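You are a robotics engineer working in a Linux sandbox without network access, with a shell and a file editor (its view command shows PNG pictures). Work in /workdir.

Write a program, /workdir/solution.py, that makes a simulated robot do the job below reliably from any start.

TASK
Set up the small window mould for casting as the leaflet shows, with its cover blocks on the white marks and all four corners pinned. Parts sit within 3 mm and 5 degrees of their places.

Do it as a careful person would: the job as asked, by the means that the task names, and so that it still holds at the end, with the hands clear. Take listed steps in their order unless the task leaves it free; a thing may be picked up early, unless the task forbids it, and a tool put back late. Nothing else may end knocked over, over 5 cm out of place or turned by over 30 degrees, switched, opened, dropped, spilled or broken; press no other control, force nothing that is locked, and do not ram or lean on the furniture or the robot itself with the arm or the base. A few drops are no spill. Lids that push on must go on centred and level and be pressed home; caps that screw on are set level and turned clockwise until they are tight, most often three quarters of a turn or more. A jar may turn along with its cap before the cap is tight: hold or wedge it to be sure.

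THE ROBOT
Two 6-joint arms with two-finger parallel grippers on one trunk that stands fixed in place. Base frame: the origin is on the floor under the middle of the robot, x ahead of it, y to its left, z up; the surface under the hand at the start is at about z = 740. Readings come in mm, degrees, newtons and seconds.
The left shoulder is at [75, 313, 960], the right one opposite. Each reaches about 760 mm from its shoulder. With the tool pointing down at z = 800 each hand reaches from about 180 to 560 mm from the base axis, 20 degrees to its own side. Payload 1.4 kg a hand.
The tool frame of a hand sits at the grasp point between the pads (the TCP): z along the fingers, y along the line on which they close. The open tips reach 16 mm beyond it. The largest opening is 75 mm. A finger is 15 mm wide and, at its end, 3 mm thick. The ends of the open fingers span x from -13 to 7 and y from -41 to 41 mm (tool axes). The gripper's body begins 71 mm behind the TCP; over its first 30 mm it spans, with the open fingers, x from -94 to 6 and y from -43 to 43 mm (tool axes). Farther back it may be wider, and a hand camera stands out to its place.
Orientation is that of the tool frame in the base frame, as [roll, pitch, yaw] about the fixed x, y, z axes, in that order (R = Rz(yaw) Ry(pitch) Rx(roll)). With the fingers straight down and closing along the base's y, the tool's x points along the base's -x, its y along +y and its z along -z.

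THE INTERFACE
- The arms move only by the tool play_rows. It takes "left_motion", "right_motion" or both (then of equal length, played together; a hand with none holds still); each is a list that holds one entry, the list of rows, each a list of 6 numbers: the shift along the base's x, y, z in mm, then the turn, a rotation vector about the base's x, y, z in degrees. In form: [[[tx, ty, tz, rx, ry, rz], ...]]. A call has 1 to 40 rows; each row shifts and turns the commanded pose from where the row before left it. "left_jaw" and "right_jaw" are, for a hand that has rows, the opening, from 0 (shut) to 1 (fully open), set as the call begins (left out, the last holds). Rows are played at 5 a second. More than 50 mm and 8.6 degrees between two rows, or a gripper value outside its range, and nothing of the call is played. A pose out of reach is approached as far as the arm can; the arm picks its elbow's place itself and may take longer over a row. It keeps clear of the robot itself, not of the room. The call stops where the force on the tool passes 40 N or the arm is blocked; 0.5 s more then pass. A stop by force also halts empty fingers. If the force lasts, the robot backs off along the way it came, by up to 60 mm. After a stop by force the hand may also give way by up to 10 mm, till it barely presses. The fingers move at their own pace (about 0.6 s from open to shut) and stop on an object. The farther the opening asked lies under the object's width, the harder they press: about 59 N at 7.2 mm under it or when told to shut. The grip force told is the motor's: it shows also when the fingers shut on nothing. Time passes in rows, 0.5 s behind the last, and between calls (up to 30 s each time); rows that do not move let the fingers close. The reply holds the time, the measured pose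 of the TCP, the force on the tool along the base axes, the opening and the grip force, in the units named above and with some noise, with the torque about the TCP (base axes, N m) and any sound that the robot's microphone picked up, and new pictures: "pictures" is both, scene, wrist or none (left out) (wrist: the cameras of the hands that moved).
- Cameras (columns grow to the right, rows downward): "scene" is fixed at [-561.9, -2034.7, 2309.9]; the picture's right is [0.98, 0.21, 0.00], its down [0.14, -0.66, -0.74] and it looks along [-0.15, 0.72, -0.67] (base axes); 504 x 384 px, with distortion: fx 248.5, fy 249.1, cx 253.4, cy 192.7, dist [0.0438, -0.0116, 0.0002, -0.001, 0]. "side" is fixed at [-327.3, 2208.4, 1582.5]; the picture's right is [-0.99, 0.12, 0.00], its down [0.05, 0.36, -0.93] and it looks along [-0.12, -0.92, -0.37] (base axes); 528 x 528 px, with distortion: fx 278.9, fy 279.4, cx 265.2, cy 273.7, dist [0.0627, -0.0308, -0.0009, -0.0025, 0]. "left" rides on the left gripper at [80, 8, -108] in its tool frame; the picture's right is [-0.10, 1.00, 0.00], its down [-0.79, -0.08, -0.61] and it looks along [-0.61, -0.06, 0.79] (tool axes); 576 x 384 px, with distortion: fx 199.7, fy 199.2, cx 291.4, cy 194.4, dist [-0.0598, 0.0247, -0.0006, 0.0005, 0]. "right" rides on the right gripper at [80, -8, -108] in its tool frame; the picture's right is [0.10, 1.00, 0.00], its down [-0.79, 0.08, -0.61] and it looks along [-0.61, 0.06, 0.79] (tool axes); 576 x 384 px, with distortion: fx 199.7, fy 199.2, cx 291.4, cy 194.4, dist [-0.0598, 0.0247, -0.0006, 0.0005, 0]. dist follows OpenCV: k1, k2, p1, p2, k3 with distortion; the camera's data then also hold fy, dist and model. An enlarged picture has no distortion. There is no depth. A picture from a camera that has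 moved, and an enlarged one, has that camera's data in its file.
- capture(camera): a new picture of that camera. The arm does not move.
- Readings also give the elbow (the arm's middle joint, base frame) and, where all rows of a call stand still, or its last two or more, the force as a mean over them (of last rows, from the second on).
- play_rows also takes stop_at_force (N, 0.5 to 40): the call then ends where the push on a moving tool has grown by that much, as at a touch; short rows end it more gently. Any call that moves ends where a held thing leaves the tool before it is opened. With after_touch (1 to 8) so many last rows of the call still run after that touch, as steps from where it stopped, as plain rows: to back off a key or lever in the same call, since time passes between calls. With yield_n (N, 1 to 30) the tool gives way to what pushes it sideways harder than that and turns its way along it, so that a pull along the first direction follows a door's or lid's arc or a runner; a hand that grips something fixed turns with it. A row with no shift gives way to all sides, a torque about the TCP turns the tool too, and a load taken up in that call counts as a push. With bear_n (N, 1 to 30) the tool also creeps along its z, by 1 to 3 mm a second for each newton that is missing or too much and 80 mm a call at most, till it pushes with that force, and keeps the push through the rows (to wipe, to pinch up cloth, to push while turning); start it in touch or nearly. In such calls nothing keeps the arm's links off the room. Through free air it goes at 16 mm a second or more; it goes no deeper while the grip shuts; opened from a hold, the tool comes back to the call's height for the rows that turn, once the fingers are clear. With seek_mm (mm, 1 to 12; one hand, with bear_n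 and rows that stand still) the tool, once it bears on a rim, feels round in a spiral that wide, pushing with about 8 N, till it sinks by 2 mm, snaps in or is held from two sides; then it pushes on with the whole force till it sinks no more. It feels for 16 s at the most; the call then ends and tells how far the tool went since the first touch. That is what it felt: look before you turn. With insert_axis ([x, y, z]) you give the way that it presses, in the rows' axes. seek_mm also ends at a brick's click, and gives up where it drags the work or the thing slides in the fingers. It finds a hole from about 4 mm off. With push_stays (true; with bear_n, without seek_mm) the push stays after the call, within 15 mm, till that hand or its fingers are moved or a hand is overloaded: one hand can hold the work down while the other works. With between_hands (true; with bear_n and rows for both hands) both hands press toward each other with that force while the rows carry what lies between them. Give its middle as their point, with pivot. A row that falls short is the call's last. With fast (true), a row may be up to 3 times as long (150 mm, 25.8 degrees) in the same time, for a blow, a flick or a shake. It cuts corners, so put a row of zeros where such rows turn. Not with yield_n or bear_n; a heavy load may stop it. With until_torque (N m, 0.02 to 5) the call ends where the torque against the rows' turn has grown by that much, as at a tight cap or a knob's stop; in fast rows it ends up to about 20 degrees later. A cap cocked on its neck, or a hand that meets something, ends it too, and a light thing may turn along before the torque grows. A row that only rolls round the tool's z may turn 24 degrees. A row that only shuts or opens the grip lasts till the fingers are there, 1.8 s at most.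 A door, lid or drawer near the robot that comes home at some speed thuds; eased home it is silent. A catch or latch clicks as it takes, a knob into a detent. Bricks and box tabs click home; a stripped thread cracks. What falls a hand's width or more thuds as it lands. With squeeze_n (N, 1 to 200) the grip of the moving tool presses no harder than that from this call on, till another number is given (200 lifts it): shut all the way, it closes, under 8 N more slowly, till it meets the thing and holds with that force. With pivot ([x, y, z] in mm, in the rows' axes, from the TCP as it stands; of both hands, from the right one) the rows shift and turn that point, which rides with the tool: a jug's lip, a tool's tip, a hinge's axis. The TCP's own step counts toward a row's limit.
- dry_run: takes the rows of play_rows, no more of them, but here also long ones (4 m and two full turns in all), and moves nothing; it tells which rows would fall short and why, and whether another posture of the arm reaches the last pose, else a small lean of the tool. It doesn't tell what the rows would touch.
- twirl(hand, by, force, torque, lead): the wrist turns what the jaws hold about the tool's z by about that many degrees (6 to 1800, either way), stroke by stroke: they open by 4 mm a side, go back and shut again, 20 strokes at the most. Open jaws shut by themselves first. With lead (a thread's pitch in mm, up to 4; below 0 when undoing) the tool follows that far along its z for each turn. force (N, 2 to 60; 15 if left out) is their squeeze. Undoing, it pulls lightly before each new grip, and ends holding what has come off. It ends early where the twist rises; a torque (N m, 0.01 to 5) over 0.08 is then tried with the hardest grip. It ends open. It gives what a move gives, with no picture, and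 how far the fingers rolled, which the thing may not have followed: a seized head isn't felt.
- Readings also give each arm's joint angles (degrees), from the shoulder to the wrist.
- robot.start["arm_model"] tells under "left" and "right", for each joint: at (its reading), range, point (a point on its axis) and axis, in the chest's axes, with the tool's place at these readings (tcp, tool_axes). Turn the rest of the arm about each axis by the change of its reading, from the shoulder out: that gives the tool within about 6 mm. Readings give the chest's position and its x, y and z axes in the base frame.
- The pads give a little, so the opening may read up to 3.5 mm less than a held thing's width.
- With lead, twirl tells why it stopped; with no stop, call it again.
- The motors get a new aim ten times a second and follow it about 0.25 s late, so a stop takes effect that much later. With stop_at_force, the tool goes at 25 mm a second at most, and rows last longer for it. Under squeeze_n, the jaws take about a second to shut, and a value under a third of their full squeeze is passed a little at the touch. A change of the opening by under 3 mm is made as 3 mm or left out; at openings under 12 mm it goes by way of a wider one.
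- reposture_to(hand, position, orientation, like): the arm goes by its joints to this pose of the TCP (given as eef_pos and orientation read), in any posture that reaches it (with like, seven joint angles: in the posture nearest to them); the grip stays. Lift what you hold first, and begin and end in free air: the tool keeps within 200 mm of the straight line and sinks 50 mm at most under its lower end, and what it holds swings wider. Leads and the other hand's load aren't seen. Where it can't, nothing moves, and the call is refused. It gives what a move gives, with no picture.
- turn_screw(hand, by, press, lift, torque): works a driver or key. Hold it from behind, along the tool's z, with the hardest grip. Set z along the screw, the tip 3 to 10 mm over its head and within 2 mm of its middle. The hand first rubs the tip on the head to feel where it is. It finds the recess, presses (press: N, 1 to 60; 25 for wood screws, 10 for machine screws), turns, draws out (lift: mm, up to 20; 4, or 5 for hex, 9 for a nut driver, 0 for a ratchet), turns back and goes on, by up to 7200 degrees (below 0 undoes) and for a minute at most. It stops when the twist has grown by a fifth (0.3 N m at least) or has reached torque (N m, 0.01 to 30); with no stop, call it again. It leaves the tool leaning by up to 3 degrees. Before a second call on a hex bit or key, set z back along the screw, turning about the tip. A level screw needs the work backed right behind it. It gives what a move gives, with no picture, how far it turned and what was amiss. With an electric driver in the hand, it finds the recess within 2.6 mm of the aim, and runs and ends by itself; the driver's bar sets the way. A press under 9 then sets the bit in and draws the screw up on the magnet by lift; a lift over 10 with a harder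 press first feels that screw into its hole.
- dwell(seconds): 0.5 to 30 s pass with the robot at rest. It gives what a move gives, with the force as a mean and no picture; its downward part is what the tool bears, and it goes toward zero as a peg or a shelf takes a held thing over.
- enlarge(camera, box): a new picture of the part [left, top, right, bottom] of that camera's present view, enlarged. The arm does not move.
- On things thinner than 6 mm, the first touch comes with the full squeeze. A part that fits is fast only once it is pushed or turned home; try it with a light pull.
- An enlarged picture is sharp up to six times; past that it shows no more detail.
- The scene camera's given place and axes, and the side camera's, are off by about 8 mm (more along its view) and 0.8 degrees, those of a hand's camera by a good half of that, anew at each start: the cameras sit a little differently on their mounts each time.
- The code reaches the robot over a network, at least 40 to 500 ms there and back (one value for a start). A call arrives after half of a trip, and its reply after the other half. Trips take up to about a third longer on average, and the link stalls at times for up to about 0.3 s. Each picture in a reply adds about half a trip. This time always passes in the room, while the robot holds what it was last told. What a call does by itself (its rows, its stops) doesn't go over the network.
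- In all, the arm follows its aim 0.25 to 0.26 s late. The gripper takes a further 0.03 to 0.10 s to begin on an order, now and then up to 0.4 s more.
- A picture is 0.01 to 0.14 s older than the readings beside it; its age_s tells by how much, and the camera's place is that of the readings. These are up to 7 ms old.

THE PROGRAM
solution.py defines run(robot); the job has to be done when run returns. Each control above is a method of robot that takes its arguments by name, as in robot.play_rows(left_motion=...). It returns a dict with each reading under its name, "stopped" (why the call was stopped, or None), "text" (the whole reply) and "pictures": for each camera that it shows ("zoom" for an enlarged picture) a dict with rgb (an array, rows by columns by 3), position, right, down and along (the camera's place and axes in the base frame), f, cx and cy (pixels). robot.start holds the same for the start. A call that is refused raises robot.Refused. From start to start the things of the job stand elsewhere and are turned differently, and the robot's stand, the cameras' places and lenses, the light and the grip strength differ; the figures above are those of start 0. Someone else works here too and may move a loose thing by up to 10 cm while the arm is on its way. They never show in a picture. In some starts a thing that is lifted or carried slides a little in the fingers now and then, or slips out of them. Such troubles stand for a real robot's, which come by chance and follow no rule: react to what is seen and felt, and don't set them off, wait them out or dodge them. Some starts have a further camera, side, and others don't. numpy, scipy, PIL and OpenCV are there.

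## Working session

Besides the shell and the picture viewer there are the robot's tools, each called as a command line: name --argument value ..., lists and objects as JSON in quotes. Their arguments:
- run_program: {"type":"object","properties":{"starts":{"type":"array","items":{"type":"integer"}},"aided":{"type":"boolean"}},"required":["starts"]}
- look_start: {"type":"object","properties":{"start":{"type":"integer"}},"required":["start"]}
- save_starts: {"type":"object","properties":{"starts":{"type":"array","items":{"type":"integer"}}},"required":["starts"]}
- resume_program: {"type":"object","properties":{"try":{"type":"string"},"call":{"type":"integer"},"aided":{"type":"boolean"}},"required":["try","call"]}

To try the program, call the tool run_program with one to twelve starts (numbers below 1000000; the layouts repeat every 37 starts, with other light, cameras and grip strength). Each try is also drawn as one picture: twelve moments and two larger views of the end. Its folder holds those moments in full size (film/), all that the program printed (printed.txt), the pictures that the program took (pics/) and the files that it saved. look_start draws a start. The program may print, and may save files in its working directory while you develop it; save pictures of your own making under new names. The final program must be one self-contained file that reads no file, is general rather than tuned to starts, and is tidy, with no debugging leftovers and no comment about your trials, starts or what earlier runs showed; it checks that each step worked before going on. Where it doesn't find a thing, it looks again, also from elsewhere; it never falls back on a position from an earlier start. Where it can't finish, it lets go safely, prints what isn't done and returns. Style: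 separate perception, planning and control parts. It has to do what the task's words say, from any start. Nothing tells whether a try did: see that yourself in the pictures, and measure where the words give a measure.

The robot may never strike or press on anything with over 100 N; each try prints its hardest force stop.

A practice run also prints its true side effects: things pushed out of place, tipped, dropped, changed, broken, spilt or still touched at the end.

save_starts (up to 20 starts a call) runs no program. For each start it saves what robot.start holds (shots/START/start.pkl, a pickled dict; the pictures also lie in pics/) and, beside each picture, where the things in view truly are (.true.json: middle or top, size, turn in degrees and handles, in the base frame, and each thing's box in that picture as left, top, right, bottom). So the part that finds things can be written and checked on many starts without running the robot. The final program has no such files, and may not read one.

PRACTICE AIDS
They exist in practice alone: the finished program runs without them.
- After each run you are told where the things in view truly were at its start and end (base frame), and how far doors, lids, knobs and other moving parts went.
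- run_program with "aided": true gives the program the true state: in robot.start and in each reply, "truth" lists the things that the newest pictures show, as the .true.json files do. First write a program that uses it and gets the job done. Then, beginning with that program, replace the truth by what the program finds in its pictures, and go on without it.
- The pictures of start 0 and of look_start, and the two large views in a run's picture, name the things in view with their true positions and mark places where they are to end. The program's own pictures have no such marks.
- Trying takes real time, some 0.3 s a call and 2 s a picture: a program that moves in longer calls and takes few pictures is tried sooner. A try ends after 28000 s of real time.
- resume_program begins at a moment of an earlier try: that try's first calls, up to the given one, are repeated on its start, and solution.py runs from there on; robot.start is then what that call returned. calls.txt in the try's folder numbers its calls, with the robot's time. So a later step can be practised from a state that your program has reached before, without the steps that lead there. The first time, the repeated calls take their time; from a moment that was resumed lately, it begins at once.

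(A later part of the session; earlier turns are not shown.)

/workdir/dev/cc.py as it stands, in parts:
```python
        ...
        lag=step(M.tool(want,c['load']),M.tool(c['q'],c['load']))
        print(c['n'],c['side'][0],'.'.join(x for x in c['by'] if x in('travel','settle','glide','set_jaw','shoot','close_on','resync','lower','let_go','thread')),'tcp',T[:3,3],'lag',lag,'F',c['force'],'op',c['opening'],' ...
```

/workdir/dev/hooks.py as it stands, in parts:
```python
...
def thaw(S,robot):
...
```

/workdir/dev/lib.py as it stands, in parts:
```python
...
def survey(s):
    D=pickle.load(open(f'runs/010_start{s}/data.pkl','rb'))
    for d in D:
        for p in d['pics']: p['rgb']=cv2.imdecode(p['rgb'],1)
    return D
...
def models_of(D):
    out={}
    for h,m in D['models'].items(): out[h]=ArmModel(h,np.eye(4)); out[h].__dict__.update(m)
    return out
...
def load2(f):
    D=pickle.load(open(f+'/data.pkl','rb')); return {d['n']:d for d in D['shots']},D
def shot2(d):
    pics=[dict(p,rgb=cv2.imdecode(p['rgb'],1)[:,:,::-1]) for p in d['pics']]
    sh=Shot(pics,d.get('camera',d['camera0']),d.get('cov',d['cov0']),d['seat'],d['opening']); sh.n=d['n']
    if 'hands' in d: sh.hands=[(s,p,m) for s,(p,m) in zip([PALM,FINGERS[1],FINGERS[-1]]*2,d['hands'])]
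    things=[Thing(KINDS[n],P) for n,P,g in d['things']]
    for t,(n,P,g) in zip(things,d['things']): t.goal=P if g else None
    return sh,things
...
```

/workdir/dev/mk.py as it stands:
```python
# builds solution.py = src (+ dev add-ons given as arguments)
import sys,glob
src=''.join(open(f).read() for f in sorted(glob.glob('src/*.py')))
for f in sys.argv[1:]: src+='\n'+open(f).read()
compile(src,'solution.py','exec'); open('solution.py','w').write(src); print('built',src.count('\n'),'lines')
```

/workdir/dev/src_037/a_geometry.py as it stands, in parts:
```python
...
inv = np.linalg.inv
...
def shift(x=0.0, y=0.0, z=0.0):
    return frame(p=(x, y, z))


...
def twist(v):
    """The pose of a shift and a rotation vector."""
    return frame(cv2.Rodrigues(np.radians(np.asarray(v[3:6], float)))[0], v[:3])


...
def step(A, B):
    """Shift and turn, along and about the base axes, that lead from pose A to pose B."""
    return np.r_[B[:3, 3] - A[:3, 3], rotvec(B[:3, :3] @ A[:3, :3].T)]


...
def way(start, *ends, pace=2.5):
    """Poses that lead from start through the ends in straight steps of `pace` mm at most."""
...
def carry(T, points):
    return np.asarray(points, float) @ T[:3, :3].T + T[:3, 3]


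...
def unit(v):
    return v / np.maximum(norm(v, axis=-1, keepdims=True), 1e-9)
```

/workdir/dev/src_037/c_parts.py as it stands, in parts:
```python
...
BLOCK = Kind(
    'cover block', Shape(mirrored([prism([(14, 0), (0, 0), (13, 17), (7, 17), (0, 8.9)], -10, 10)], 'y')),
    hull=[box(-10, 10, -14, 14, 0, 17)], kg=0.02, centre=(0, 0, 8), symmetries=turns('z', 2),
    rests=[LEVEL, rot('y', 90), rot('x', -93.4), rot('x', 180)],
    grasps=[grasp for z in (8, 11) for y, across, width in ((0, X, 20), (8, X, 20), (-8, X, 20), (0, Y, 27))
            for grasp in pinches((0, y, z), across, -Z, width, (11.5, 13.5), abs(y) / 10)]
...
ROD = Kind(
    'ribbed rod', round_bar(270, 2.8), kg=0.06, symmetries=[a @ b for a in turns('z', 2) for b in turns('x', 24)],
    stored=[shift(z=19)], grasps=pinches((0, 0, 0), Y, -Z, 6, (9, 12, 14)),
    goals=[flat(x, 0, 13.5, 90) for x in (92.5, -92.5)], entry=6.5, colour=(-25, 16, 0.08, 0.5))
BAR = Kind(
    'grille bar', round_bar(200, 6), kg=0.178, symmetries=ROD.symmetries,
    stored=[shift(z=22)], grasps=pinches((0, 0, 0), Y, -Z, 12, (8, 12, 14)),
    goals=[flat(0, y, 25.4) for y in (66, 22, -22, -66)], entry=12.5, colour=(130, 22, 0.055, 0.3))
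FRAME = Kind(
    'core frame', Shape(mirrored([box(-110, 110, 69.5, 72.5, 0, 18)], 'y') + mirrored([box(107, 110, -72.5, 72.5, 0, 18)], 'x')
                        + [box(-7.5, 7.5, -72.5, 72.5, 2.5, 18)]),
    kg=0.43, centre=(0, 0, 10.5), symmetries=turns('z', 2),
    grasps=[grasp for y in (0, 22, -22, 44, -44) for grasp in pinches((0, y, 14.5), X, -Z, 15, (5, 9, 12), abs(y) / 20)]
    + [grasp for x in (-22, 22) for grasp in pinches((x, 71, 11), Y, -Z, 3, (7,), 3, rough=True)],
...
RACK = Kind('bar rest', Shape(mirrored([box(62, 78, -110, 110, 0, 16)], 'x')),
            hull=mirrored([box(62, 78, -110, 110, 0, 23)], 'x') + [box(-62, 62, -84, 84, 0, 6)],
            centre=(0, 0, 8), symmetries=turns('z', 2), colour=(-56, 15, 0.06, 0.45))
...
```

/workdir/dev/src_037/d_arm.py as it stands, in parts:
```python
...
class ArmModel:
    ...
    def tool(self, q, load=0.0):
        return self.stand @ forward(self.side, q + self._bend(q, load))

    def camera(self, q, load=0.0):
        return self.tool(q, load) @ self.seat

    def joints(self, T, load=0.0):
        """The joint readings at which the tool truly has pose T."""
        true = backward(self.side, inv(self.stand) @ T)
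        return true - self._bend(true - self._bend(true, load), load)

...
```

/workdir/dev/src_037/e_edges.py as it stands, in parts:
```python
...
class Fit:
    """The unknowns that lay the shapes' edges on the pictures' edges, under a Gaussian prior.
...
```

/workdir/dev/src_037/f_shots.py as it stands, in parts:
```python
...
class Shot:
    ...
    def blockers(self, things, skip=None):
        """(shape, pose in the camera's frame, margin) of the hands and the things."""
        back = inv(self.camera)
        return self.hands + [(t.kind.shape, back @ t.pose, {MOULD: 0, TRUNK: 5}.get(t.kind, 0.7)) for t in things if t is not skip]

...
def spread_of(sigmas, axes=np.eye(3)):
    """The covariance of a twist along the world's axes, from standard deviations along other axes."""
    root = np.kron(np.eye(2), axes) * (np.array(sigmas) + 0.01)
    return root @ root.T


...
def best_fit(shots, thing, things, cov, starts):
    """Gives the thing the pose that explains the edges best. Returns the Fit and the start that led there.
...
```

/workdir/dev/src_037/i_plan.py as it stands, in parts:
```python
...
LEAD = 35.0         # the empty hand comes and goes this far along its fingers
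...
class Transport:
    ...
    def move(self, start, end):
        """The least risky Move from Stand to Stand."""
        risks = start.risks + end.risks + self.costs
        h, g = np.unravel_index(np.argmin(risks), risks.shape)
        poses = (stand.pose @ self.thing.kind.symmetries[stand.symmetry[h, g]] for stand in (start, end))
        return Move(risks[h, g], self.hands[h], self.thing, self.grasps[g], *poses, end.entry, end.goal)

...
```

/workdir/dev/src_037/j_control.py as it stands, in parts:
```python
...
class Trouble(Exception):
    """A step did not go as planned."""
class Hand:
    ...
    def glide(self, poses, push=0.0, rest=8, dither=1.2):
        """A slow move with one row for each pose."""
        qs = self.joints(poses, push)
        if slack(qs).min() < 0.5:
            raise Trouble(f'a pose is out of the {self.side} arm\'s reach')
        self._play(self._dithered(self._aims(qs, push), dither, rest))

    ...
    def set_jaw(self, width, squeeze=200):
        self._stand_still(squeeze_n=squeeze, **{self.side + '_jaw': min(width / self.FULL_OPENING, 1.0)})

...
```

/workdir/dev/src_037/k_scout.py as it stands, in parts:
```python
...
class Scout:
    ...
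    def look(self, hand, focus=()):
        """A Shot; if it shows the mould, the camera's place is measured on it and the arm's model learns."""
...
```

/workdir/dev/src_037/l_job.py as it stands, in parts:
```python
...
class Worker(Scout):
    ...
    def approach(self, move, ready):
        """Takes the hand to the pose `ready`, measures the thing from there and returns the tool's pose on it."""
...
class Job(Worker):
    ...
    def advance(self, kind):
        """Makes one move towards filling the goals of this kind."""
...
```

```bash
cd /workdir; cat > dev/q2.py <<'E'
from lib import *
rows=[];pk=[]
for d in sorted(glob.glob('runs/03[357]_start*')):
    D=pickle.load(open(d+'/data.pkl','rb'))
    for side,M in models_of(D).items():
        for q,load,cam,root in M.sightings:
            c=M.camera(q,load); e=cam[:3,3]-c[:3,3]; u=unit((c[:3,3]-M.shoulder_place)*(1,1,0))
            rows.append((q[2],q[1],e@u,e[2]))
    for c in D.get('calls',[]):
        if 'close_on' in c['by'] and c['q'][2]<48: pk.append((round(c['q'][2]),round(c['q'][1]),d[5:].replace('_start','/'),c['n'],c['opening']))
R=np.array(rows)
for a,b in zip((20,30,35,40,45,50,60,70),(30,35,40,45,50,60,70,180)):
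    m=(R[:,0]>=a)&(R[:,0]<b); print(a,b,m.sum(),R[m,2].mean().round(1),R[m,2].std().round(1),R[m,3].mean().round(1),np.sort(R[m,2]).round(1)[:6])
print(sorted(pk))
E
python dev/q2.py 2>&1 | cut -c1-2500
```

```text
20 30 6 -0.4 0.5 0.1 [-1.2 -0.9 -0.4 -0.4  0.1  0.2]
30 35 41 -0.5 1.1 -0.5 [-5.2 -3.3 -1.6 -1.4 -1.4 -1.3]
35 40 81 -0.3 0.9 -0.2 [-4.8 -2.7 -2.3 -2.2 -2.2 -2. ]
40 45 118 -0.2 0.5 -0.2 [-2.8 -1.2 -1.2 -1.1 -1.  -1. ]
45 50 154 -0.0 0.5 -0.1 [-1.4 -1.2 -1.1 -1.1 -1.  -0.9]
50 60 246 -0.0 0.4 -0.0 [-1.5 -1.4 -1.  -1.  -1.  -0.9]
60 70 242 0.1 0.5 0.0 [-1.2 -1.1 -1.  -1.  -1.  -1. ]
70 180 1127 -0.0 0.6 0.1 [-3.6 -3.6 -3.3 -3.  -2.8 -2.6]
[(29, 79, '037/2', 1031, 16.4), (29, 80, '037/8', 381, 15.5), (29, 81, '037/1', 277, 0.0), (29, 81, '037/1', 305, 0.0), (29, 87, '037/11', 319, 0.0), (30, 85, '037/19', 939, 0.0), (31, 76, '037/10', 237, 19.2), (31, 79, '037/19', 880, 15.8), (32, 83, '037/11', 246, 0.0), (34, 84, '037/19', 966, 0.0), (36, 79, '037/1', 339, 0.0), (36, 86, '037/11', 347, 0.0), (37, 74, '037/8', 166, 19.1), (37, 83, '037/11', 285, 0.0), (39, 70, '037/2', 947, 0.0), (39, 73, '037/10', 792, 3.0), (39, 77, '037/2', 1159, 16.4), (40, 68, '037/10', 912, 25.9), (40, 72, '037/2', 216, 19.6), (40, 73, '037/7', 707, 15.5), (40, 74, '037/2', 281, 4.4), (41, 72, '037/7', 1013, 15.8), (42, 72, '037/8', 820, 16.2), (42, 74, '037/10', 1129, 16.3), (42, 74, '037/3', 427, 15.2), (43, 74, '037/10', 729, 15.5), (43, 77, '037/19', 268, 0.0), (43, 77, '037/8', 851, 15.8), (43, 78, '037/19', 237, 0.0), (45, 72, '037/19', 496, 15.4), (46, 65, '037/2', 821, 25.8), (46, 67, '037/2', 469, 11.2), (46, 67, '037/7', 762, 2.6), (46, 68, '037/10', 1063, 15.9), (46, 68, '037/11', 85, 25.9), (46, 68, '037/8', 141, 19.1), (46, 72, '037/7', 968, 15.8), (47, 67, '037/3', 234, 4.8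), (47, 68, '037/10', 188, 19.6), (48, 68, '037/19', 775, 16.2), (48, 68, '037/2', 505, 11.0), (48, 74, '037/8', 783, 15.5)]
```

```bash
cd /workdir; sed -n '/^def fit_edges/,$p' src/e_edges.py | head -60; sed -n '/^class Shot/,/^def find_mould/p' src/f_shots.py; sed -n '/^def fix_camera/,/^def tumbled/p' src/f_shots.py
```

```text
class Shot:
    """The pictures that a hand's camera took from one place, and that place (camera) with its covariance."""

    def __init__(self, pictures, camera, cov, seat, opening):
        self.views, self.camera, self.cov = [View(picture) for picture in pictures], camera, cov
        self.fixed, self.wood, self.hands, self.tints = False, None, [], {}
        self.add_hand(inv(seat), opening)

    def add_hand(self, tool, opening):
        """Takes note of a hand in the picture; tool is its pose in the camera's frame."""
        self.hands += [(PALM, tool, 0)] + [(FINGERS[s], tool @ shift(y=s * opening / 2), 1.2) for s in (1, -1)]

    def blockers(self, things, skip=None):
        """(shape, pose in the camera's frame, margin) of the hands and the things."""
        back = inv(self.camera)
        return self.hands + [(t.kind.shape, back @ t.pose, {MOULD: 0, TRUNK: 5}.get(t.kind, 0.7)) for t in things if t is not skip]

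    def sights(self, shape, pose, blockers, **options):
        """One Sight of the shape for each picture; pose(x) is in the camera's frame."""
        found = []
        for view in self.views:
            turn = inv(view.stated) @ self.views[0].stated
            found.append(Sight(view, shape, lambda x, turn=turn: turn @ pose(x),
                               [(other, turn @ place, margin) for other, place, margin in blockers], **options))
        return found

    def shows(self, points, things=(), skip=None):
        """Which of the world's points are in the picture and not hidden."""
        local = carry(inv(self.camera), points)
        seen = self.views[0].shows(local)
        for shape, place, margin in self.blockers(things, skip):
            back = inv(place)
            seen[seen] = ~shape.hides(back[:3, 3], carry(back, local[seen]), margin)
        return seen

    def tones(self):
        """For each pixel the logarithms of red over green, of blue over green and of green."""
        red, green, blue = np.log(cv2.GaussianBlur(self.views[0].image, (0, 0), 0.7) + 4).transpose(2, 0, 1)
        return np.dstack([red - green, blue - green, green])

    def unmasked(self):
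        """1 where a pixel is clear of the hand."""
        view = self.views[0]
        pixels = np.mgrid[4:view.height:8, 4:view.width:8][::-1].reshape(2, -1).T
        far, clear = 1000 * view.rays(pixels), np.ones(len(pixels), bool)
        for shape, place, margin in self.blockers(()):
            clear &= ~shape.hides(inv(place)[:3, 3], carry(inv(place), far), margin + 2)
        return cv2.resize(clear.reshape(view.height // 8, -1).astype(np.float32), (view.width, view.height)) ** 4

    def tint(self, colour):
        """How much each pixel has a kind's colour, 0 to 1; without a colour, how much it is like bare wood."""
        if colour not in self.tints:
            self.tints = {colour: self._tint(colour)}
        return self.tints[colour]

    def _tint(self, colour):
        red, blue, light = (self.tones - self.wood).astype(np.float32).transpose(2, 0, 1)
        saturation = np.hypot(red, blue)
        if colour is None:
            return np.clip(2.5 - saturation / 0.035, 0, 1) * np.clip(4 + light / 0.2, 0, 1)
        hue, width, least, most = colour
        tint = np.clip(2 - np.abs(wrap(np.degrees(np.arctan2(blue, red)) - hue)) / width, 0, 1)
        tint *= np.clip(1.3 * (saturation / least - 1), 0, 1) * np.clip(6 - 5 * saturation / most, 0, 1)
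        return tint * np.clip(3 + light / 0.25, 0, 1) if least < 0.06 else tint

    def on_level(self, pixels, z):
        rays = self.views[0].rays(pixels) @ self.camera[:3, :3].T
        return self.camera[:3, 3] + rays * ((z - self.camera[2, 3]) / np.minimum(rays[:, 2:], -1e-3))


def white_marks(shot, level):
    """Places on the level of small white patches on a dark ground, the likeliest first."""
    white = cv2.GaussianBlur(shot.views[0].image.min(2), (0, 0), 0.8)
    ground = cv2.medianBlur(white.astype(np.uint8), 41).astype(np.float32)
    count, labels, stats, centres = cv2.connectedComponentsWithStats(((white > 1.45 * ground + 10) & (white > 110)).astype(np.uint8))
    found = []
    for i in (i for i in range(1, count) if stats[i, 4] >= 12):
        p = shot.on_level(centres[i] + np.array([(0, 0), (1, 0), (0, 1)]), level)
        area = stats[i, 4] * norm(np.cross(p[1] - p[0], p[2] - p[0]))
        patch = (labels == i).astype(np.uint8)
        rim = cv2.dilate(patch, np.ones((13, 13))) > cv2.dilate(patch, np.ones((5, 5)))
        dark = np.percentile(white[rim], 80) / np.percentile(white[patch > 0], 70)
        if 150 < area < 1500 and dark < 0.68 and norm(p[0, :2] - shot.camera[:2, 3]) < 700:
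            found.append((min(area, 700) * (1 - dark), p[0, :2]))
    return [place for _, place in sorted(found, key=lambda mark: -mark[0])]


def find_mould(shot):
def fix_camera(shot, things, widen=2.0):
    """Measures the camera's place against the mould and the parts that are in it. Tells whether that worked."""
    marks = [t for t in things if t.kind is MOULD or (t.goal is not None and t.kind in (FRAME, LONG_WALL, SHORT_WALL))]
    cov = shot.cov * widen ** 2
    for _ in range(2 if np.sqrt(np.trace(cov[:3, :3])) > 12 else 1):
        back = inv(shot.camera)
        sights = [sight for t in marks for sight in shot.sights(
            t.kind.shape, lambda x, seen=back @ t.pose: inv(twist(x)) @ seen, shot.blockers(things, t), gap=4)]
        fit = Fit(sights, cov)
        if fit.count < 80 or fit.support < 0.45:
            return False
        shot.camera, shot.cov = shot.camera @ twist(fit.x), fit.cov
        cov = np.diag([2, 2, 2, 0.6, 0.6, 0.6]) ** 2
    return True


def nudged(pose, centre, x):
    """The pose, shifted and turned about the centre by a twist along the world's axes."""
    return shift(*centre) @ twist(x) @ shift(*-centre) @ pose


def is_standing_pin(thing):
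    return thing.kind is PIN and lean_of(thing.pose) < 20


def spread_of(sigmas, axes=np.eye(3)):
    """The covariance of a twist along the world's axes, from standard deviations along other axes."""
    root = np.kron(np.eye(2), axes) * (np.array(sigmas) + 0.01)
    return root @ root.T


def doubt(cov):
    """The standard deviation of a place, in the direction in which it is known worst."""
    return np.sqrt(np.linalg.eigvalsh(cov[:3, :3])[-1])


def fit_thing(shots, thing, things, cov, search):
    """The Fit of a twist about the thing's centre that lays it on the shots' edges."""
    pose, centre = thing.pose, thing.centre
    return Fit([sight for shot in shots for sight in shot.sights(
        thing.kind.shape, lambda x, back=inv(shot.camera): back @ nudged(pose, centre, x), shot.blockers(things, thing),
        gap=2.0 if thing.kind.small else 3.0)], cov, search)


def best_fit(shots, thing, things, cov, starts):
    """Gives the thing the pose that explains the edges best. Returns the Fit and the start that led there.

    A wide search can be lured away by strong edges nearby, so a narrow one is a rival to it.
    """
    tried = []
    for start, shares in [(starts[0], (0.1, 0.1))] + [(start, (1.0, 0.16)) for start in starts]:
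        thing.pose = start
        for share, search in zip(shares, (True, False)):
            fit = fit_thing(shots, thing, things, share * cov, search)
            thing.pose = nudged(thing.pose, thing.centre, fit.x)
        tried.append((fit, start, thing.pose))
        if len(starts) == 1 and thing.kind.small and fit.support > 0.88:
            break
    fit, start, thing.pose = max(tried, key=lambda entry: entry[0].score)
    return fit, start


def rival_poses(thing, slides=(0,), turned=True):
    """Poses that a rough sighting leaves open: slid along the thing's length, or turned where it rests."""
    kind, yaws = thing.kind, (0,)
    if turned and kind.small and not is_standing_pin(thing):
        yaws = range(0, 180 if kind is BLOCK else 360, 30)
    elif turned and len(kind.symmetries) == 1:
        yaws = (0, 180)
    return [nudged(thing.pose @ shift(slide), carry(thing.pose, kind.middle), (0, 0, 0, 0, 0, yaw))
            for slide in (slides if kind in (LONG_WALL, SHORT_WALL) else (0,)) for yaw in yaws]


def tumbled_poses(thing):
```

```bash
cd /workdir; cat > dev/q2.py <<'E'
from lib import *
S,D=load2('runs/040_start1'); M=models_of(D)['right']
for n in sorted(S)[1:]:
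    sh,things=shot2(S[n]); marks=[t for t in things if t.kind in(BAR,ROD,FRAME,RACK) or t.kind is BLOCK and t.goal is None]; best=None; c0=sh.camera
    for dx in (0,-8,-16,-24):
        sh.camera=shift(dx)@c0
        for sg in (3,1.5):
            back=inv(sh.camera)
            sights=[s for t in marks for s in sh.sights(t.kind.shape,lambda x,seen=back@t.pose:inv(twist(x))@seen,sh.blockers(things,t),gap=3)]
            fit=Fit(sights,np.diag([sg,sg,sg,sg/3,sg/3,sg/3])**2); sh.camera=sh.camera@twist(fit.x)
        if best is None or fit.score>best[0]: best=fit.score,fit.support,sh.camera
    T=best[2]@inv(M.seat); q=S[n]['q']
    print(n,round(best[1],2),step(M.tool(q),T),'q',q,'true-ish',M.joints(T)-q)
E
python dev/q2.py; python - <<'E'
import pickle
S=pickle.load(open('/workdir/shots/1/start.pkl','rb')); print(S['arm_model']['right'])
E
```

```text
274 0.84 [-2.35  0.72  1.24  0.32  0.29  0.38] q [ 0.54 67.63 49.51 31.15 90.08 -1.33] true-ish [-0.06 -0.6   0.79  0.12 -0.53 -0.15]
277 0.89 [-1.95  0.58  0.95  0.44  0.12  0.14] q [ 0.59 67.4  49.98 31.41 90.26 -1.55] true-ish [-0.08 -0.64  1.01 -0.25 -0.48  0.09]
280 0.86 [-2.55 -0.09  0.95  0.5   0.15  0.08] q [ 0.59 70.27 45.21 32.9  90.2  -1.63] true-ish [-0.16 -0.9   1.53 -0.47 -0.55  0.12]
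283 0.89 [-4.7   0.98  0.88  0.48  0.17  0.18] q [ 0.68 72.36 42.41 33.91 90.26 -1.55] true-ish [-0.05 -1.82  3.42 -1.4  -0.52  0.11]
286 0.9 [-6.3   1.3   1.15  0.47  0.03  0.15] q [ 0.76 74.51 39.66 34.11 90.18 -1.65] true-ish [-0.01 -2.86  5.55 -2.62 -0.47  0.16]
289 0.91 [-14.24   1.16   1.15   0.44   0.07   0.1 ] q [ 0.59 77.74 34.01 37.12 90.16 -1.72] true-ish [-0.01 -6.71 13.41 -6.52 -0.42  0.18]
292 0.91 [-19.16   0.59   1.08   0.48   0.04   0.12] q [ 0.64 78.98 31.12 37.48 90.26 -1.48] true-ish [-0.07 -9.18 18.49 -9.11 -0.5   0.16]
{'at': [18.06, 16.05, 0.0, 90.99, 72.88, 89.55, 17.85], 'range': [[-148.0, 173.0], [-88.0, 118.0], [0.0, 0.0], [2.0, 175.0], [-88.0, 88.0], [2.0, 178.0], [-118.0, 118.0]], 'point': [[60.0, -300.0, -40.9], [79.0, -293.8, 0.0], [79.0, -293.8, 0.0], [148.4, -271.1, 253.7], [387.8, -193.1, 239.3], [425.5, -180.8, 165.3], [387.9, -192.8, 130.0]], 'axis': [[0.0, 0.0, 1.0], [-0.31, 0.9507, 0.0], [0.0, 0.0, 0.0], [-0.31, 0.9507, 0.0], [-0.31, 0.9507, 0.0], [-0.9507, -0.31, -0.0013], [-0.0012, 0.0079, -1.0]], 'slides': [False, False, False, False, False, False, False], 'tcp': [343.8, -191.9, -1.0], 'tool_axes': [[-1.0, -0.0036, 0.0011], [-0.0036, 1.0, 0.0079], [-0.0012, 0.0079, -1.0]]}
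```

```bash
cd /workdir; cat > dev/xres.py <<'E'
def experiment(robot):
    S=pickle.load(open('/workdir/runs/037_start1/state0266.pkl','rb')); robot.n=S['n']; J=thaw(S,robot)
    def pick(move):
        hand, thing, grasp = move.hand, move.thing, move.grasp
        hand.set_jaw(51); tool = J.approach(move, move.start @ grasp.tool @ shift(z=-LEAD)); p0=thing.pose; at=tool@shift(z=-LEAD)
        for k,to in enumerate((at,tool,shift(z=15)@tool,shift(z=40)@tool,shift(z=80)@tool)):
            hand.glide(way(at,to)); at=to; R=robot.last; sh=J.look(hand,thing.features)
            fit,_=best_fit([sh],thing,J.things,spread_of((6,3,4,1,1,2)),[shift(x,0,z)@p0 for x in (0,6,12,18,24) for z in (0,-4,4)])
            print('LEAD',k,hand.q,R['right_eef_pos'],hand.tool[:3,3],round(fit.support,2),thing.centre-carry(p0,thing.kind.centre),R['right_wrist_force'],R['right_moment']); thing.pose=p0
            if k<2:
                for cam in ('left','scene'): cv2.imwrite(f'x{cam}{k}.png',list(robot.capture(camera=cam)['pictures'].values())[0]['rgb'][:,:,::-1])
                cv2.imwrite(f'xz{k}.png',robot.enlarge(camera='scene',box=[260,80,400,190])['pictures']['zoom']['rgb'][:,:,::-1])
        raise Trouble('end')
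    J.pick=pick
    try: J.advance(BLOCK)
    except Trouble as e: print(e)
E
python dev/mk.py dev/hooks.py dev/xres.py
```

```text
built 2659 lines
```

resume_program --try "037_start1" --call 266

```text
start 1: the program ran to its end; ended at 885 s after 23 calls; force stops 0; side effects: none; picture: runs/041_start1/film.png
truly, at the start (base frame, mm): cover block middle [678.0, -461.0, 748.0], turned -5.0 degrees; cover block middle [683.0, -297.0, 748.0], turned 129.0 degrees; cover block middle [349.0, -489.0, 748.0], turned 24.0 degrees; cover block middle [539.0, -485.0, 748.0], turned -106.0 degrees; short grille bar middle [458.0, -226.0, 762.0], turned 7.0 degrees; short grille bar middle [462.0, -264.0, 762.0], turned 7.0 degrees; short grille bar middle [467.0, -302.0, 762.0], turned 7.0 degrees; short grille bar middle [471.0, -339.0, 762.0], turned 7.0 degrees; ribbed rod middle [476.0, -377.0, 759.0], turned 7.0 degrees; ribbed rod middle [481.0, -415.0, 759.0], turned 7.0 degrees; core frame middle [695.0, -17.0, 749.0], turned -100.0 degrees; long mould wall middle [486.0, 350.0, 765.0], turned -3.0 degrees; long mould wall middle [494.0, 476.0, 765.0], turned 176.0 degrees; short mould wall middle [417.0, 220.0, 767.0], turned 1.0 degrees; short mould wall middle [434.0, 287.0, 767.0], turned -2.0 degrees; corner pin middle [618.0, 241.0, 767.0], turned -163.0 degrees
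truly, at the end (base frame, mm): cover block middle [683.0, -297.0, 748.0], turned 129.0 degrees; short grille bar middle [458.0, -226.0, 762.0], turned 7.0 degrees; short grille bar middle [462.0, -264.0, 762.0], turned 7.0 degrees; short grille bar middle [467.0, -302.0, 762.0], turned 7.0 degrees; short grille bar middle [471.0, -339.0, 762.0], turned 7.0 degrees; ribbed rod middle [476.0, -377.0, 759.0], turned 7.0 degrees; ribbed rod middle [481.0, -415.0, 759.0], turned 7.0 degrees; core frame middle [695.0, -17.0, 749.0], turned -100.0 degrees; long mould wall middle [486.0, 350.0, 765.0], turned -3.0 degrees; long mould wall middle [494.0, 476.0, 765.0], turned 176.0 degrees; short mould wall middle [417.0, 220.0, 767.0], turned 1.0 degrees; short mould wall middle [434.0, 287.0, 767.0], turned -2.0 degrees; corner pin middle [618.0, 241.0, 767.0], turned -163.0 degrees; corner pin middle [775.0, 347.0, 749.0], turned 180.0 degrees; corner pin middle [735.0, 234.0, 749.0], turned 103.0 degrees; bar rest middle [469.0, -321.0, 751.0], turned -83.0 degrees
a pose is out of the right arm's reach
calls 289 t 884.5 cpu 15 placed 3
wall {'play_rows': 9, 'nplay_rows': 7, 'play_rowsP': 3, 'nplay_rowsP': 5, 'enlarge': 3, 'nenlarge': 7, 'capture': 3, 'ncapture': 4}
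```

```bash
cd /workdir; grep -v "^    look" runs/041_start1/log.txt | cut -c1-400 | tail -8; python - <<'E'
import cv2,numpy as np
r='runs/041_start1/'
ims=[np.hstack([cv2.resize(cv2.imread(r+f'x{c}{k}.png'),(576,400)) for k in (0,1)]) for c in ('left','z')]
cv2.imwrite('pics/mont.png',np.vstack(ims))
a,b=(cv2.imread(r+f'xleft{k}.png',0).astype(np.float32) for k in (0,1)); print(cv2.phaseCorrelate(a[:150],b[:150]))
E
```

```text
    settle 272 x1 [-3.1  0.7 -0.3 -0.1  0.3 -0.2]
      measure n347 sup0.92 sc134 d[ 0.4 -1.4 -0.  -0.1  0.1  0.2] sig[0.6 1.1 0.3] cam[-0.2  0.3 -0.1]
LEAD 0 [ 0.5 67.3 50.4 31.2 90.2 -1.6] [655.0, -296.8, 772.9] [ 217.  -299.    42.5] 0.92 [ 0.7 -0.4 -0.6] [5.6, 0.1, -0.7] [0.01, 0.07, 0.0]
LEAD 1 [ 0.8 79.  31.5 37.2 90.4 -1.2] [679.0, -292.0, 751.9] [ 242.  -295.2   23.3] 0.92 [16.6 -0.7 -1.4] [-8.6, -0.3, 1.6] [0.01, -0.02, -0.03]
LEAD 2 [ 0.4 79.1 28.1 40.2 90.2 -1.6] [683.0, -296.3, 768.4] [ 244.4 -299.3   38.2] 0.91 [23.9 -1.3 -0.6] [-6.9, 0.3, 0.8] [-0.02, -0.07, -0.01]
a pose is out of the right arm's reach
calls 289 t 884.5 cpu 15 placed 3
wall {'play_rows': 9, 'nplay_rows': 7, 'play_rowsP': 3, 'nplay_rowsP': 5, 'enlarge': 3, 'nenlarge': 7, 'capture': 3, 'ncapture': 4}
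((0.030487964966766867, 0.015433465142109526), 1.0904916576102928)
```

View /workdir/pics/mont.png

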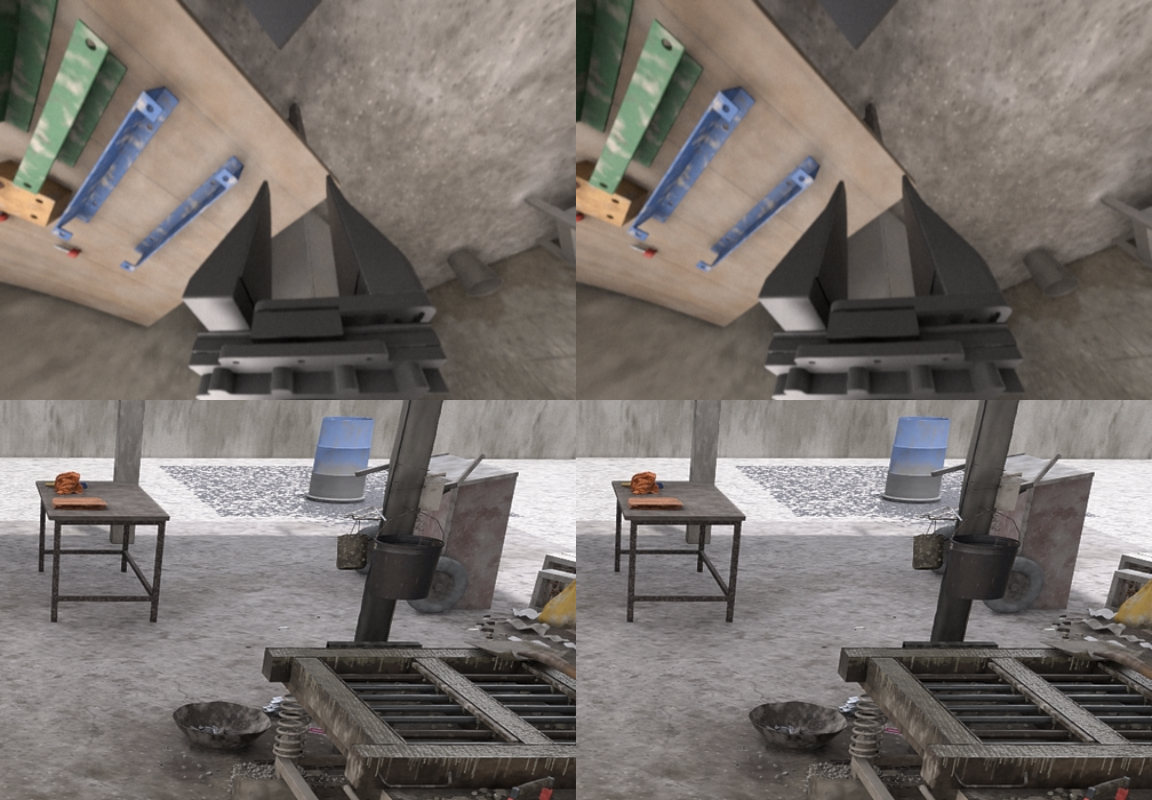

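```bash
cd /workdir && wc -l src/*.py && ls runs | tail -5 && cat src/d_arm.py
```

```text
   103 src/a_geometry.py
   115 src/b_shape.py
   158 src/c_parts.py
   173 src/d_arm.py
   190 src/e_edges.py
   279 src/f_shots.py
   227 src/g_chart.py
   154 src/h_room.py
   311 src/i_plan.py
   169 src/j_control.py
   260 src/k_scout.py
   373 src/l_job.py
  2512 total
037_start8
038_start1
039_start1
040_start1
041_start1
# ============================================================================ the arm's model

LINKS = (((60, -300, 960), 2), ((20, 0, 0), 1), ((0, 0, 264), 1), ((-60, 0, 245), 1), ((0, 0, 74), 0), ((0, 0, 0), 1))
FLANGE = frame(rot('x', -90), (44, 166.3, 0))
LIMITS = np.array([(-145, 170), (-85, 115), (25, 172), (-86, 86), (4, 176), (-116, 116)], float)
LINK_MASSES = ((1, 1.47, (0, 0, 132)), (2, 1.0, (-55, 0, 122)), (3, 0.47, (-20, 0, 55)), (4, 0.4, (0, 0, 0)),
               (5, 0.9, (4, 76, 0)))
MIRROR = np.outer([1, -1, 1, 1], [1, -1, 1, 1])
SIDES = ('left', 'right')
PARKED = np.array([-55, 5, 105, 70, 90, 0.0])


def link_frames(q):
    """The frames of the right arm's six links for joint angles q (any leading dimensions)."""
    cos, sin = np.cos(np.radians(q)), np.sin(np.radians(q))
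    T, frames = np.eye(4), []
    for j, (place, axis) in enumerate(LINKS):
        A = np.empty(q.shape[:-1] + (4, 4))
        A[...] = frame(p=place)
        a, b = (axis + 1) % 3, (axis + 2) % 3
        A[..., a, a], A[..., b, b], A[..., b, a], A[..., a, b] = cos[..., j], cos[..., j], sin[..., j], -sin[..., j]
        T = T @ A
        frames.append(T)
    return frames


def sided(side, T):
    """The left arm is the mirror image of the right one."""
    return T * MIRROR if side == 'left' else T


def forward(side, q):
    return sided(side, link_frames(q)[-1] @ FLANGE)


def backward(side, T):
    """Joint angles, elbow up, for tool poses; NaN where the arm is too short."""
    T = sided(side, T)
    wrist = T[..., :3, 3] - 44 * T[..., :3, 0] - 166.3 * T[..., :3, 2] - LINKS[0][0]
    q1 = np.arctan2(wrist[..., 1], wrist[..., 0])
    (xx, xy, xz), (zx, zy, zz) = ((np.cos(q1) * v[..., 0] + np.sin(q1) * v[..., 1],
                                   np.cos(q1) * v[..., 1] - np.sin(q1) * v[..., 0], v[..., 2])
                                  for v in (T[..., 0], T[..., 2]))
    q5 = np.arccos(np.clip(zy, -1, 1))
    pitch = np.arctan2(zx, zz) % (2 * np.pi)
    q6 = np.arctan2(np.sin(q5) * xy - np.cos(q5) * (np.sin(pitch) * xx + np.cos(pitch) * xz),
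                    np.cos(pitch) * xx - np.sin(pitch) * xz)
    out = np.hypot(wrist[..., 0], wrist[..., 1]) - 20 - 74 * np.sin(pitch)
    up = wrist[..., 2] - 74 * np.cos(pitch)
    upper, fore = 264, np.hypot(60, 245)
    bend = (out ** 2 + up ** 2 - upper ** 2 - fore ** 2) / (2 * upper * fore)
    bend = np.where(np.abs(bend) < 1, np.arccos(np.clip(bend, -1, 1)), np.nan)
    q2 = np.arctan2(out, up) - np.arctan2(fore * np.sin(bend), upper + fore * np.cos(bend))
    q3 = bend + np.arctan2(60, 245)
    return np.degrees(np.stack([q1, q2, q3, pitch - q2 - q3, q5, q6], -1))


def slack(q):
    """How many degrees the joints are from their nearest limit; very negative if out of reach."""
    return np.nan_to_num(np.minimum(q - LIMITS[:, 0], LIMITS[:, 1] - q), nan=-99).min(-1)


def gravity_torques(q, masses):
    """N m on each joint from masses given as (link, kg, place on that link)."""
    frames = link_frames(q)
    torques, moment, carried = np.zeros(q.shape), 0.0, 0.0
    for j in range(5, 0, -1):
        for _, mass, place in (entry for entry in masses if entry[0] == j):
            moment, carried = moment + mass * (frames[j][..., :2, :3] @ place + frames[j][..., :2, 3]), carried + mass
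        arm, axis = moment - carried * frames[j][..., :2, 3], frames[j][..., :2, LINKS[j][1]]
        torques[..., j] = 0.00981 * (axis[..., 1] * arm[..., 0] - axis[..., 0] * arm[..., 1])
    return torques


class ArmModel:
    """Where an arm's tool and camera truly are in the mould's frame, learnt from pictures of the mould.

    The unknowns: the shoulder's place, each joint's zero, flex under torque and gain, the camera's seat.
    """

    MEAN = np.r_[0, 0, -2.5, 0, -0.85, 0, 0, 0.8, 0, 0, 0, 0, 0, 0.03, 0.03, 0.38, 0.5, 0.3, -0.1, 0.1, 0, 0, -0.1, 0, np.zeros(6)]
    SPREAD = np.r_[30, 30, 5, 0.4, 0.5, 5, 0.3, 0.6, 1.0, 2.8, 2.2, 4.5, 0.01, 0.06, 0.1, 0.3, 0.5, 0.5,
                   0.15, 0.35, 0.25, 0.35, 0.3, 0.12, 3.5, 3.5, 5.5, 0.35, 0.4, 0.45]
    PLAY = np.array([0.08, 0.05, 0.05, 0.1, 0.15, 0.15])
    MID_ANGLES, MID_TORQUES = np.array([0, 40, 80, 50, 90, 0]), np.array([0, 9, 6, 0.3, 0, 0])

    def __init__(self, side, camera_seat):
        self.side, self.nominal_seat = side, camera_seat
        self.shoulder = sided(side, frame(p=LINKS[0][0]))
        self.robot_place = np.eye(4)
        self.x, self.cov = self.MEAN.copy(), np.diag(self.SPREAD ** 2)
        self.sightings = []

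    def _stand(self, place):
        return self.robot_place @ self.shoulder @ twist(place) @ inv(self.shoulder)

    def _strains(self, q, load):
        """What each joint's zero, flex and gain are multiplied by."""
        torques = gravity_torques(q, LINK_MASSES) + load - self.MID_TORQUES
        return np.stack([np.ones(q.shape), torques, (q - self.MID_ANGLES) / 50], -2)

    def _bend(self, q, load):
        return (self._strains(q, load) * self.x[6:24].reshape(3, 6)).sum(-2)

    @property
    def stand(self):
        """The robot's base frame in the mould's frame."""
        return self._stand(self.x[:6])

    @property
    def shoulder_place(self):
        return carry(self.stand, self.shoulder[:3, 3])

    @property
    def seat(self):
        """The camera's pose in the tool's frame."""
        return self.nominal_seat @ twist(self.x[24:])

    def anchor(self):
        """A point in the middle of the workspace, where the readings err the least: as read, and in the world."""
        read = sided(self.side, frame(np.diag([-1.0, 1, -1]), (440, -300, 880)))
        return read[:3, 3], self.tool(backward(self.side, read))[:3, 3]

    def tool(self, q, load=0.0):
        return self.stand @ forward(self.side, q + self._bend(q, load))

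    def camera(self, q, load=0.0):
        return self.tool(q, load) @ self.seat

    def joints(self, T, load=0.0):
        """The joint readings at which the tool truly has pose T."""
        true = backward(self.side, inv(self.stand) @ T)
        return true - self._bend(true - self._bend(true, load), load)

    def _slopes(self, q, load):
        """How the camera moves, as a twist in its own frame, with each of the unknowns."""
        steps, stand, seat = 0.01 * np.eye(6), self.stand, self.seat
        bent = (q + self._bend(q, load))[..., None, :]
        arm = forward(self.side, bent)
        moves = inv(stand @ arm @ seat) @ np.concatenate([
            np.array([self._stand(self.x[:6] + d) for d in steps]) @ arm @ seat,
            stand @ forward(self.side, bent + steps) @ seat,
            stand @ arm @ np.array([self.nominal_seat @ twist(self.x[24:] + d) for d in steps])], -3)
        J = untwist(moves.reshape(-1, 4, 4)).reshape(q.shape[:-1] + (18, 6)).swapaxes(-1, -2) / 0.01
        by_joints = J[..., None, 6:12] * self._strains(q, load)[..., None, :, :]
        return np.concatenate([J[..., :6], by_joints.reshape(q.shape[:-1] + (6, 18)), J[..., 12:]], -1)

    def _play(self, slopes):
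        J = slopes[:, 6:12] * self.PLAY
        return J @ J.T + np.diag([0.2, 0.2, 0.2, 0.04, 0.04, 0.04]) ** 2

    def camera_spread(self, q):
        """Covariance of the camera's pose, as a twist in its own frame."""
        J = self._slopes(q, 0.0)
        return J @ self.cov @ J.T + self._play(J)

    def learn(self, q, load, camera, cov):
        """Takes in a camera pose that was measured against the mould."""
        root = inv(np.linalg.cholesky(cov + self._play(self._slopes(q, load))))
        self.sightings.append((q, load + np.zeros(6), camera, root))
        self.refit()

    def refit(self):
        qs, loads, cameras, roots = (np.array(column) for column in zip(*self.sightings))
        for _ in range(4 if len(qs) < 6 else 2):
            miss = (roots @ untwist(inv(self.camera(qs, loads)) @ cameras)[..., None])[..., 0]
            weight = np.ones(len(qs)) if len(qs) < 6 else 1 / np.sqrt(1 + np.minimum((miss ** 2).sum(1), 400) / 20)
            J = (weight[:, None, None] * (roots @ self._slopes(qs, loads))).reshape(-1, len(self.x))
            self.cov = inv(J.T @ J + np.diag(self.SPREAD ** -2))
            pull = (self.MEAN - self.x) / self.SPREAD ** 2
            self.x = self.x + self.cov @ (J.T @ (weight[:, None] * miss).ravel() + pull)
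```

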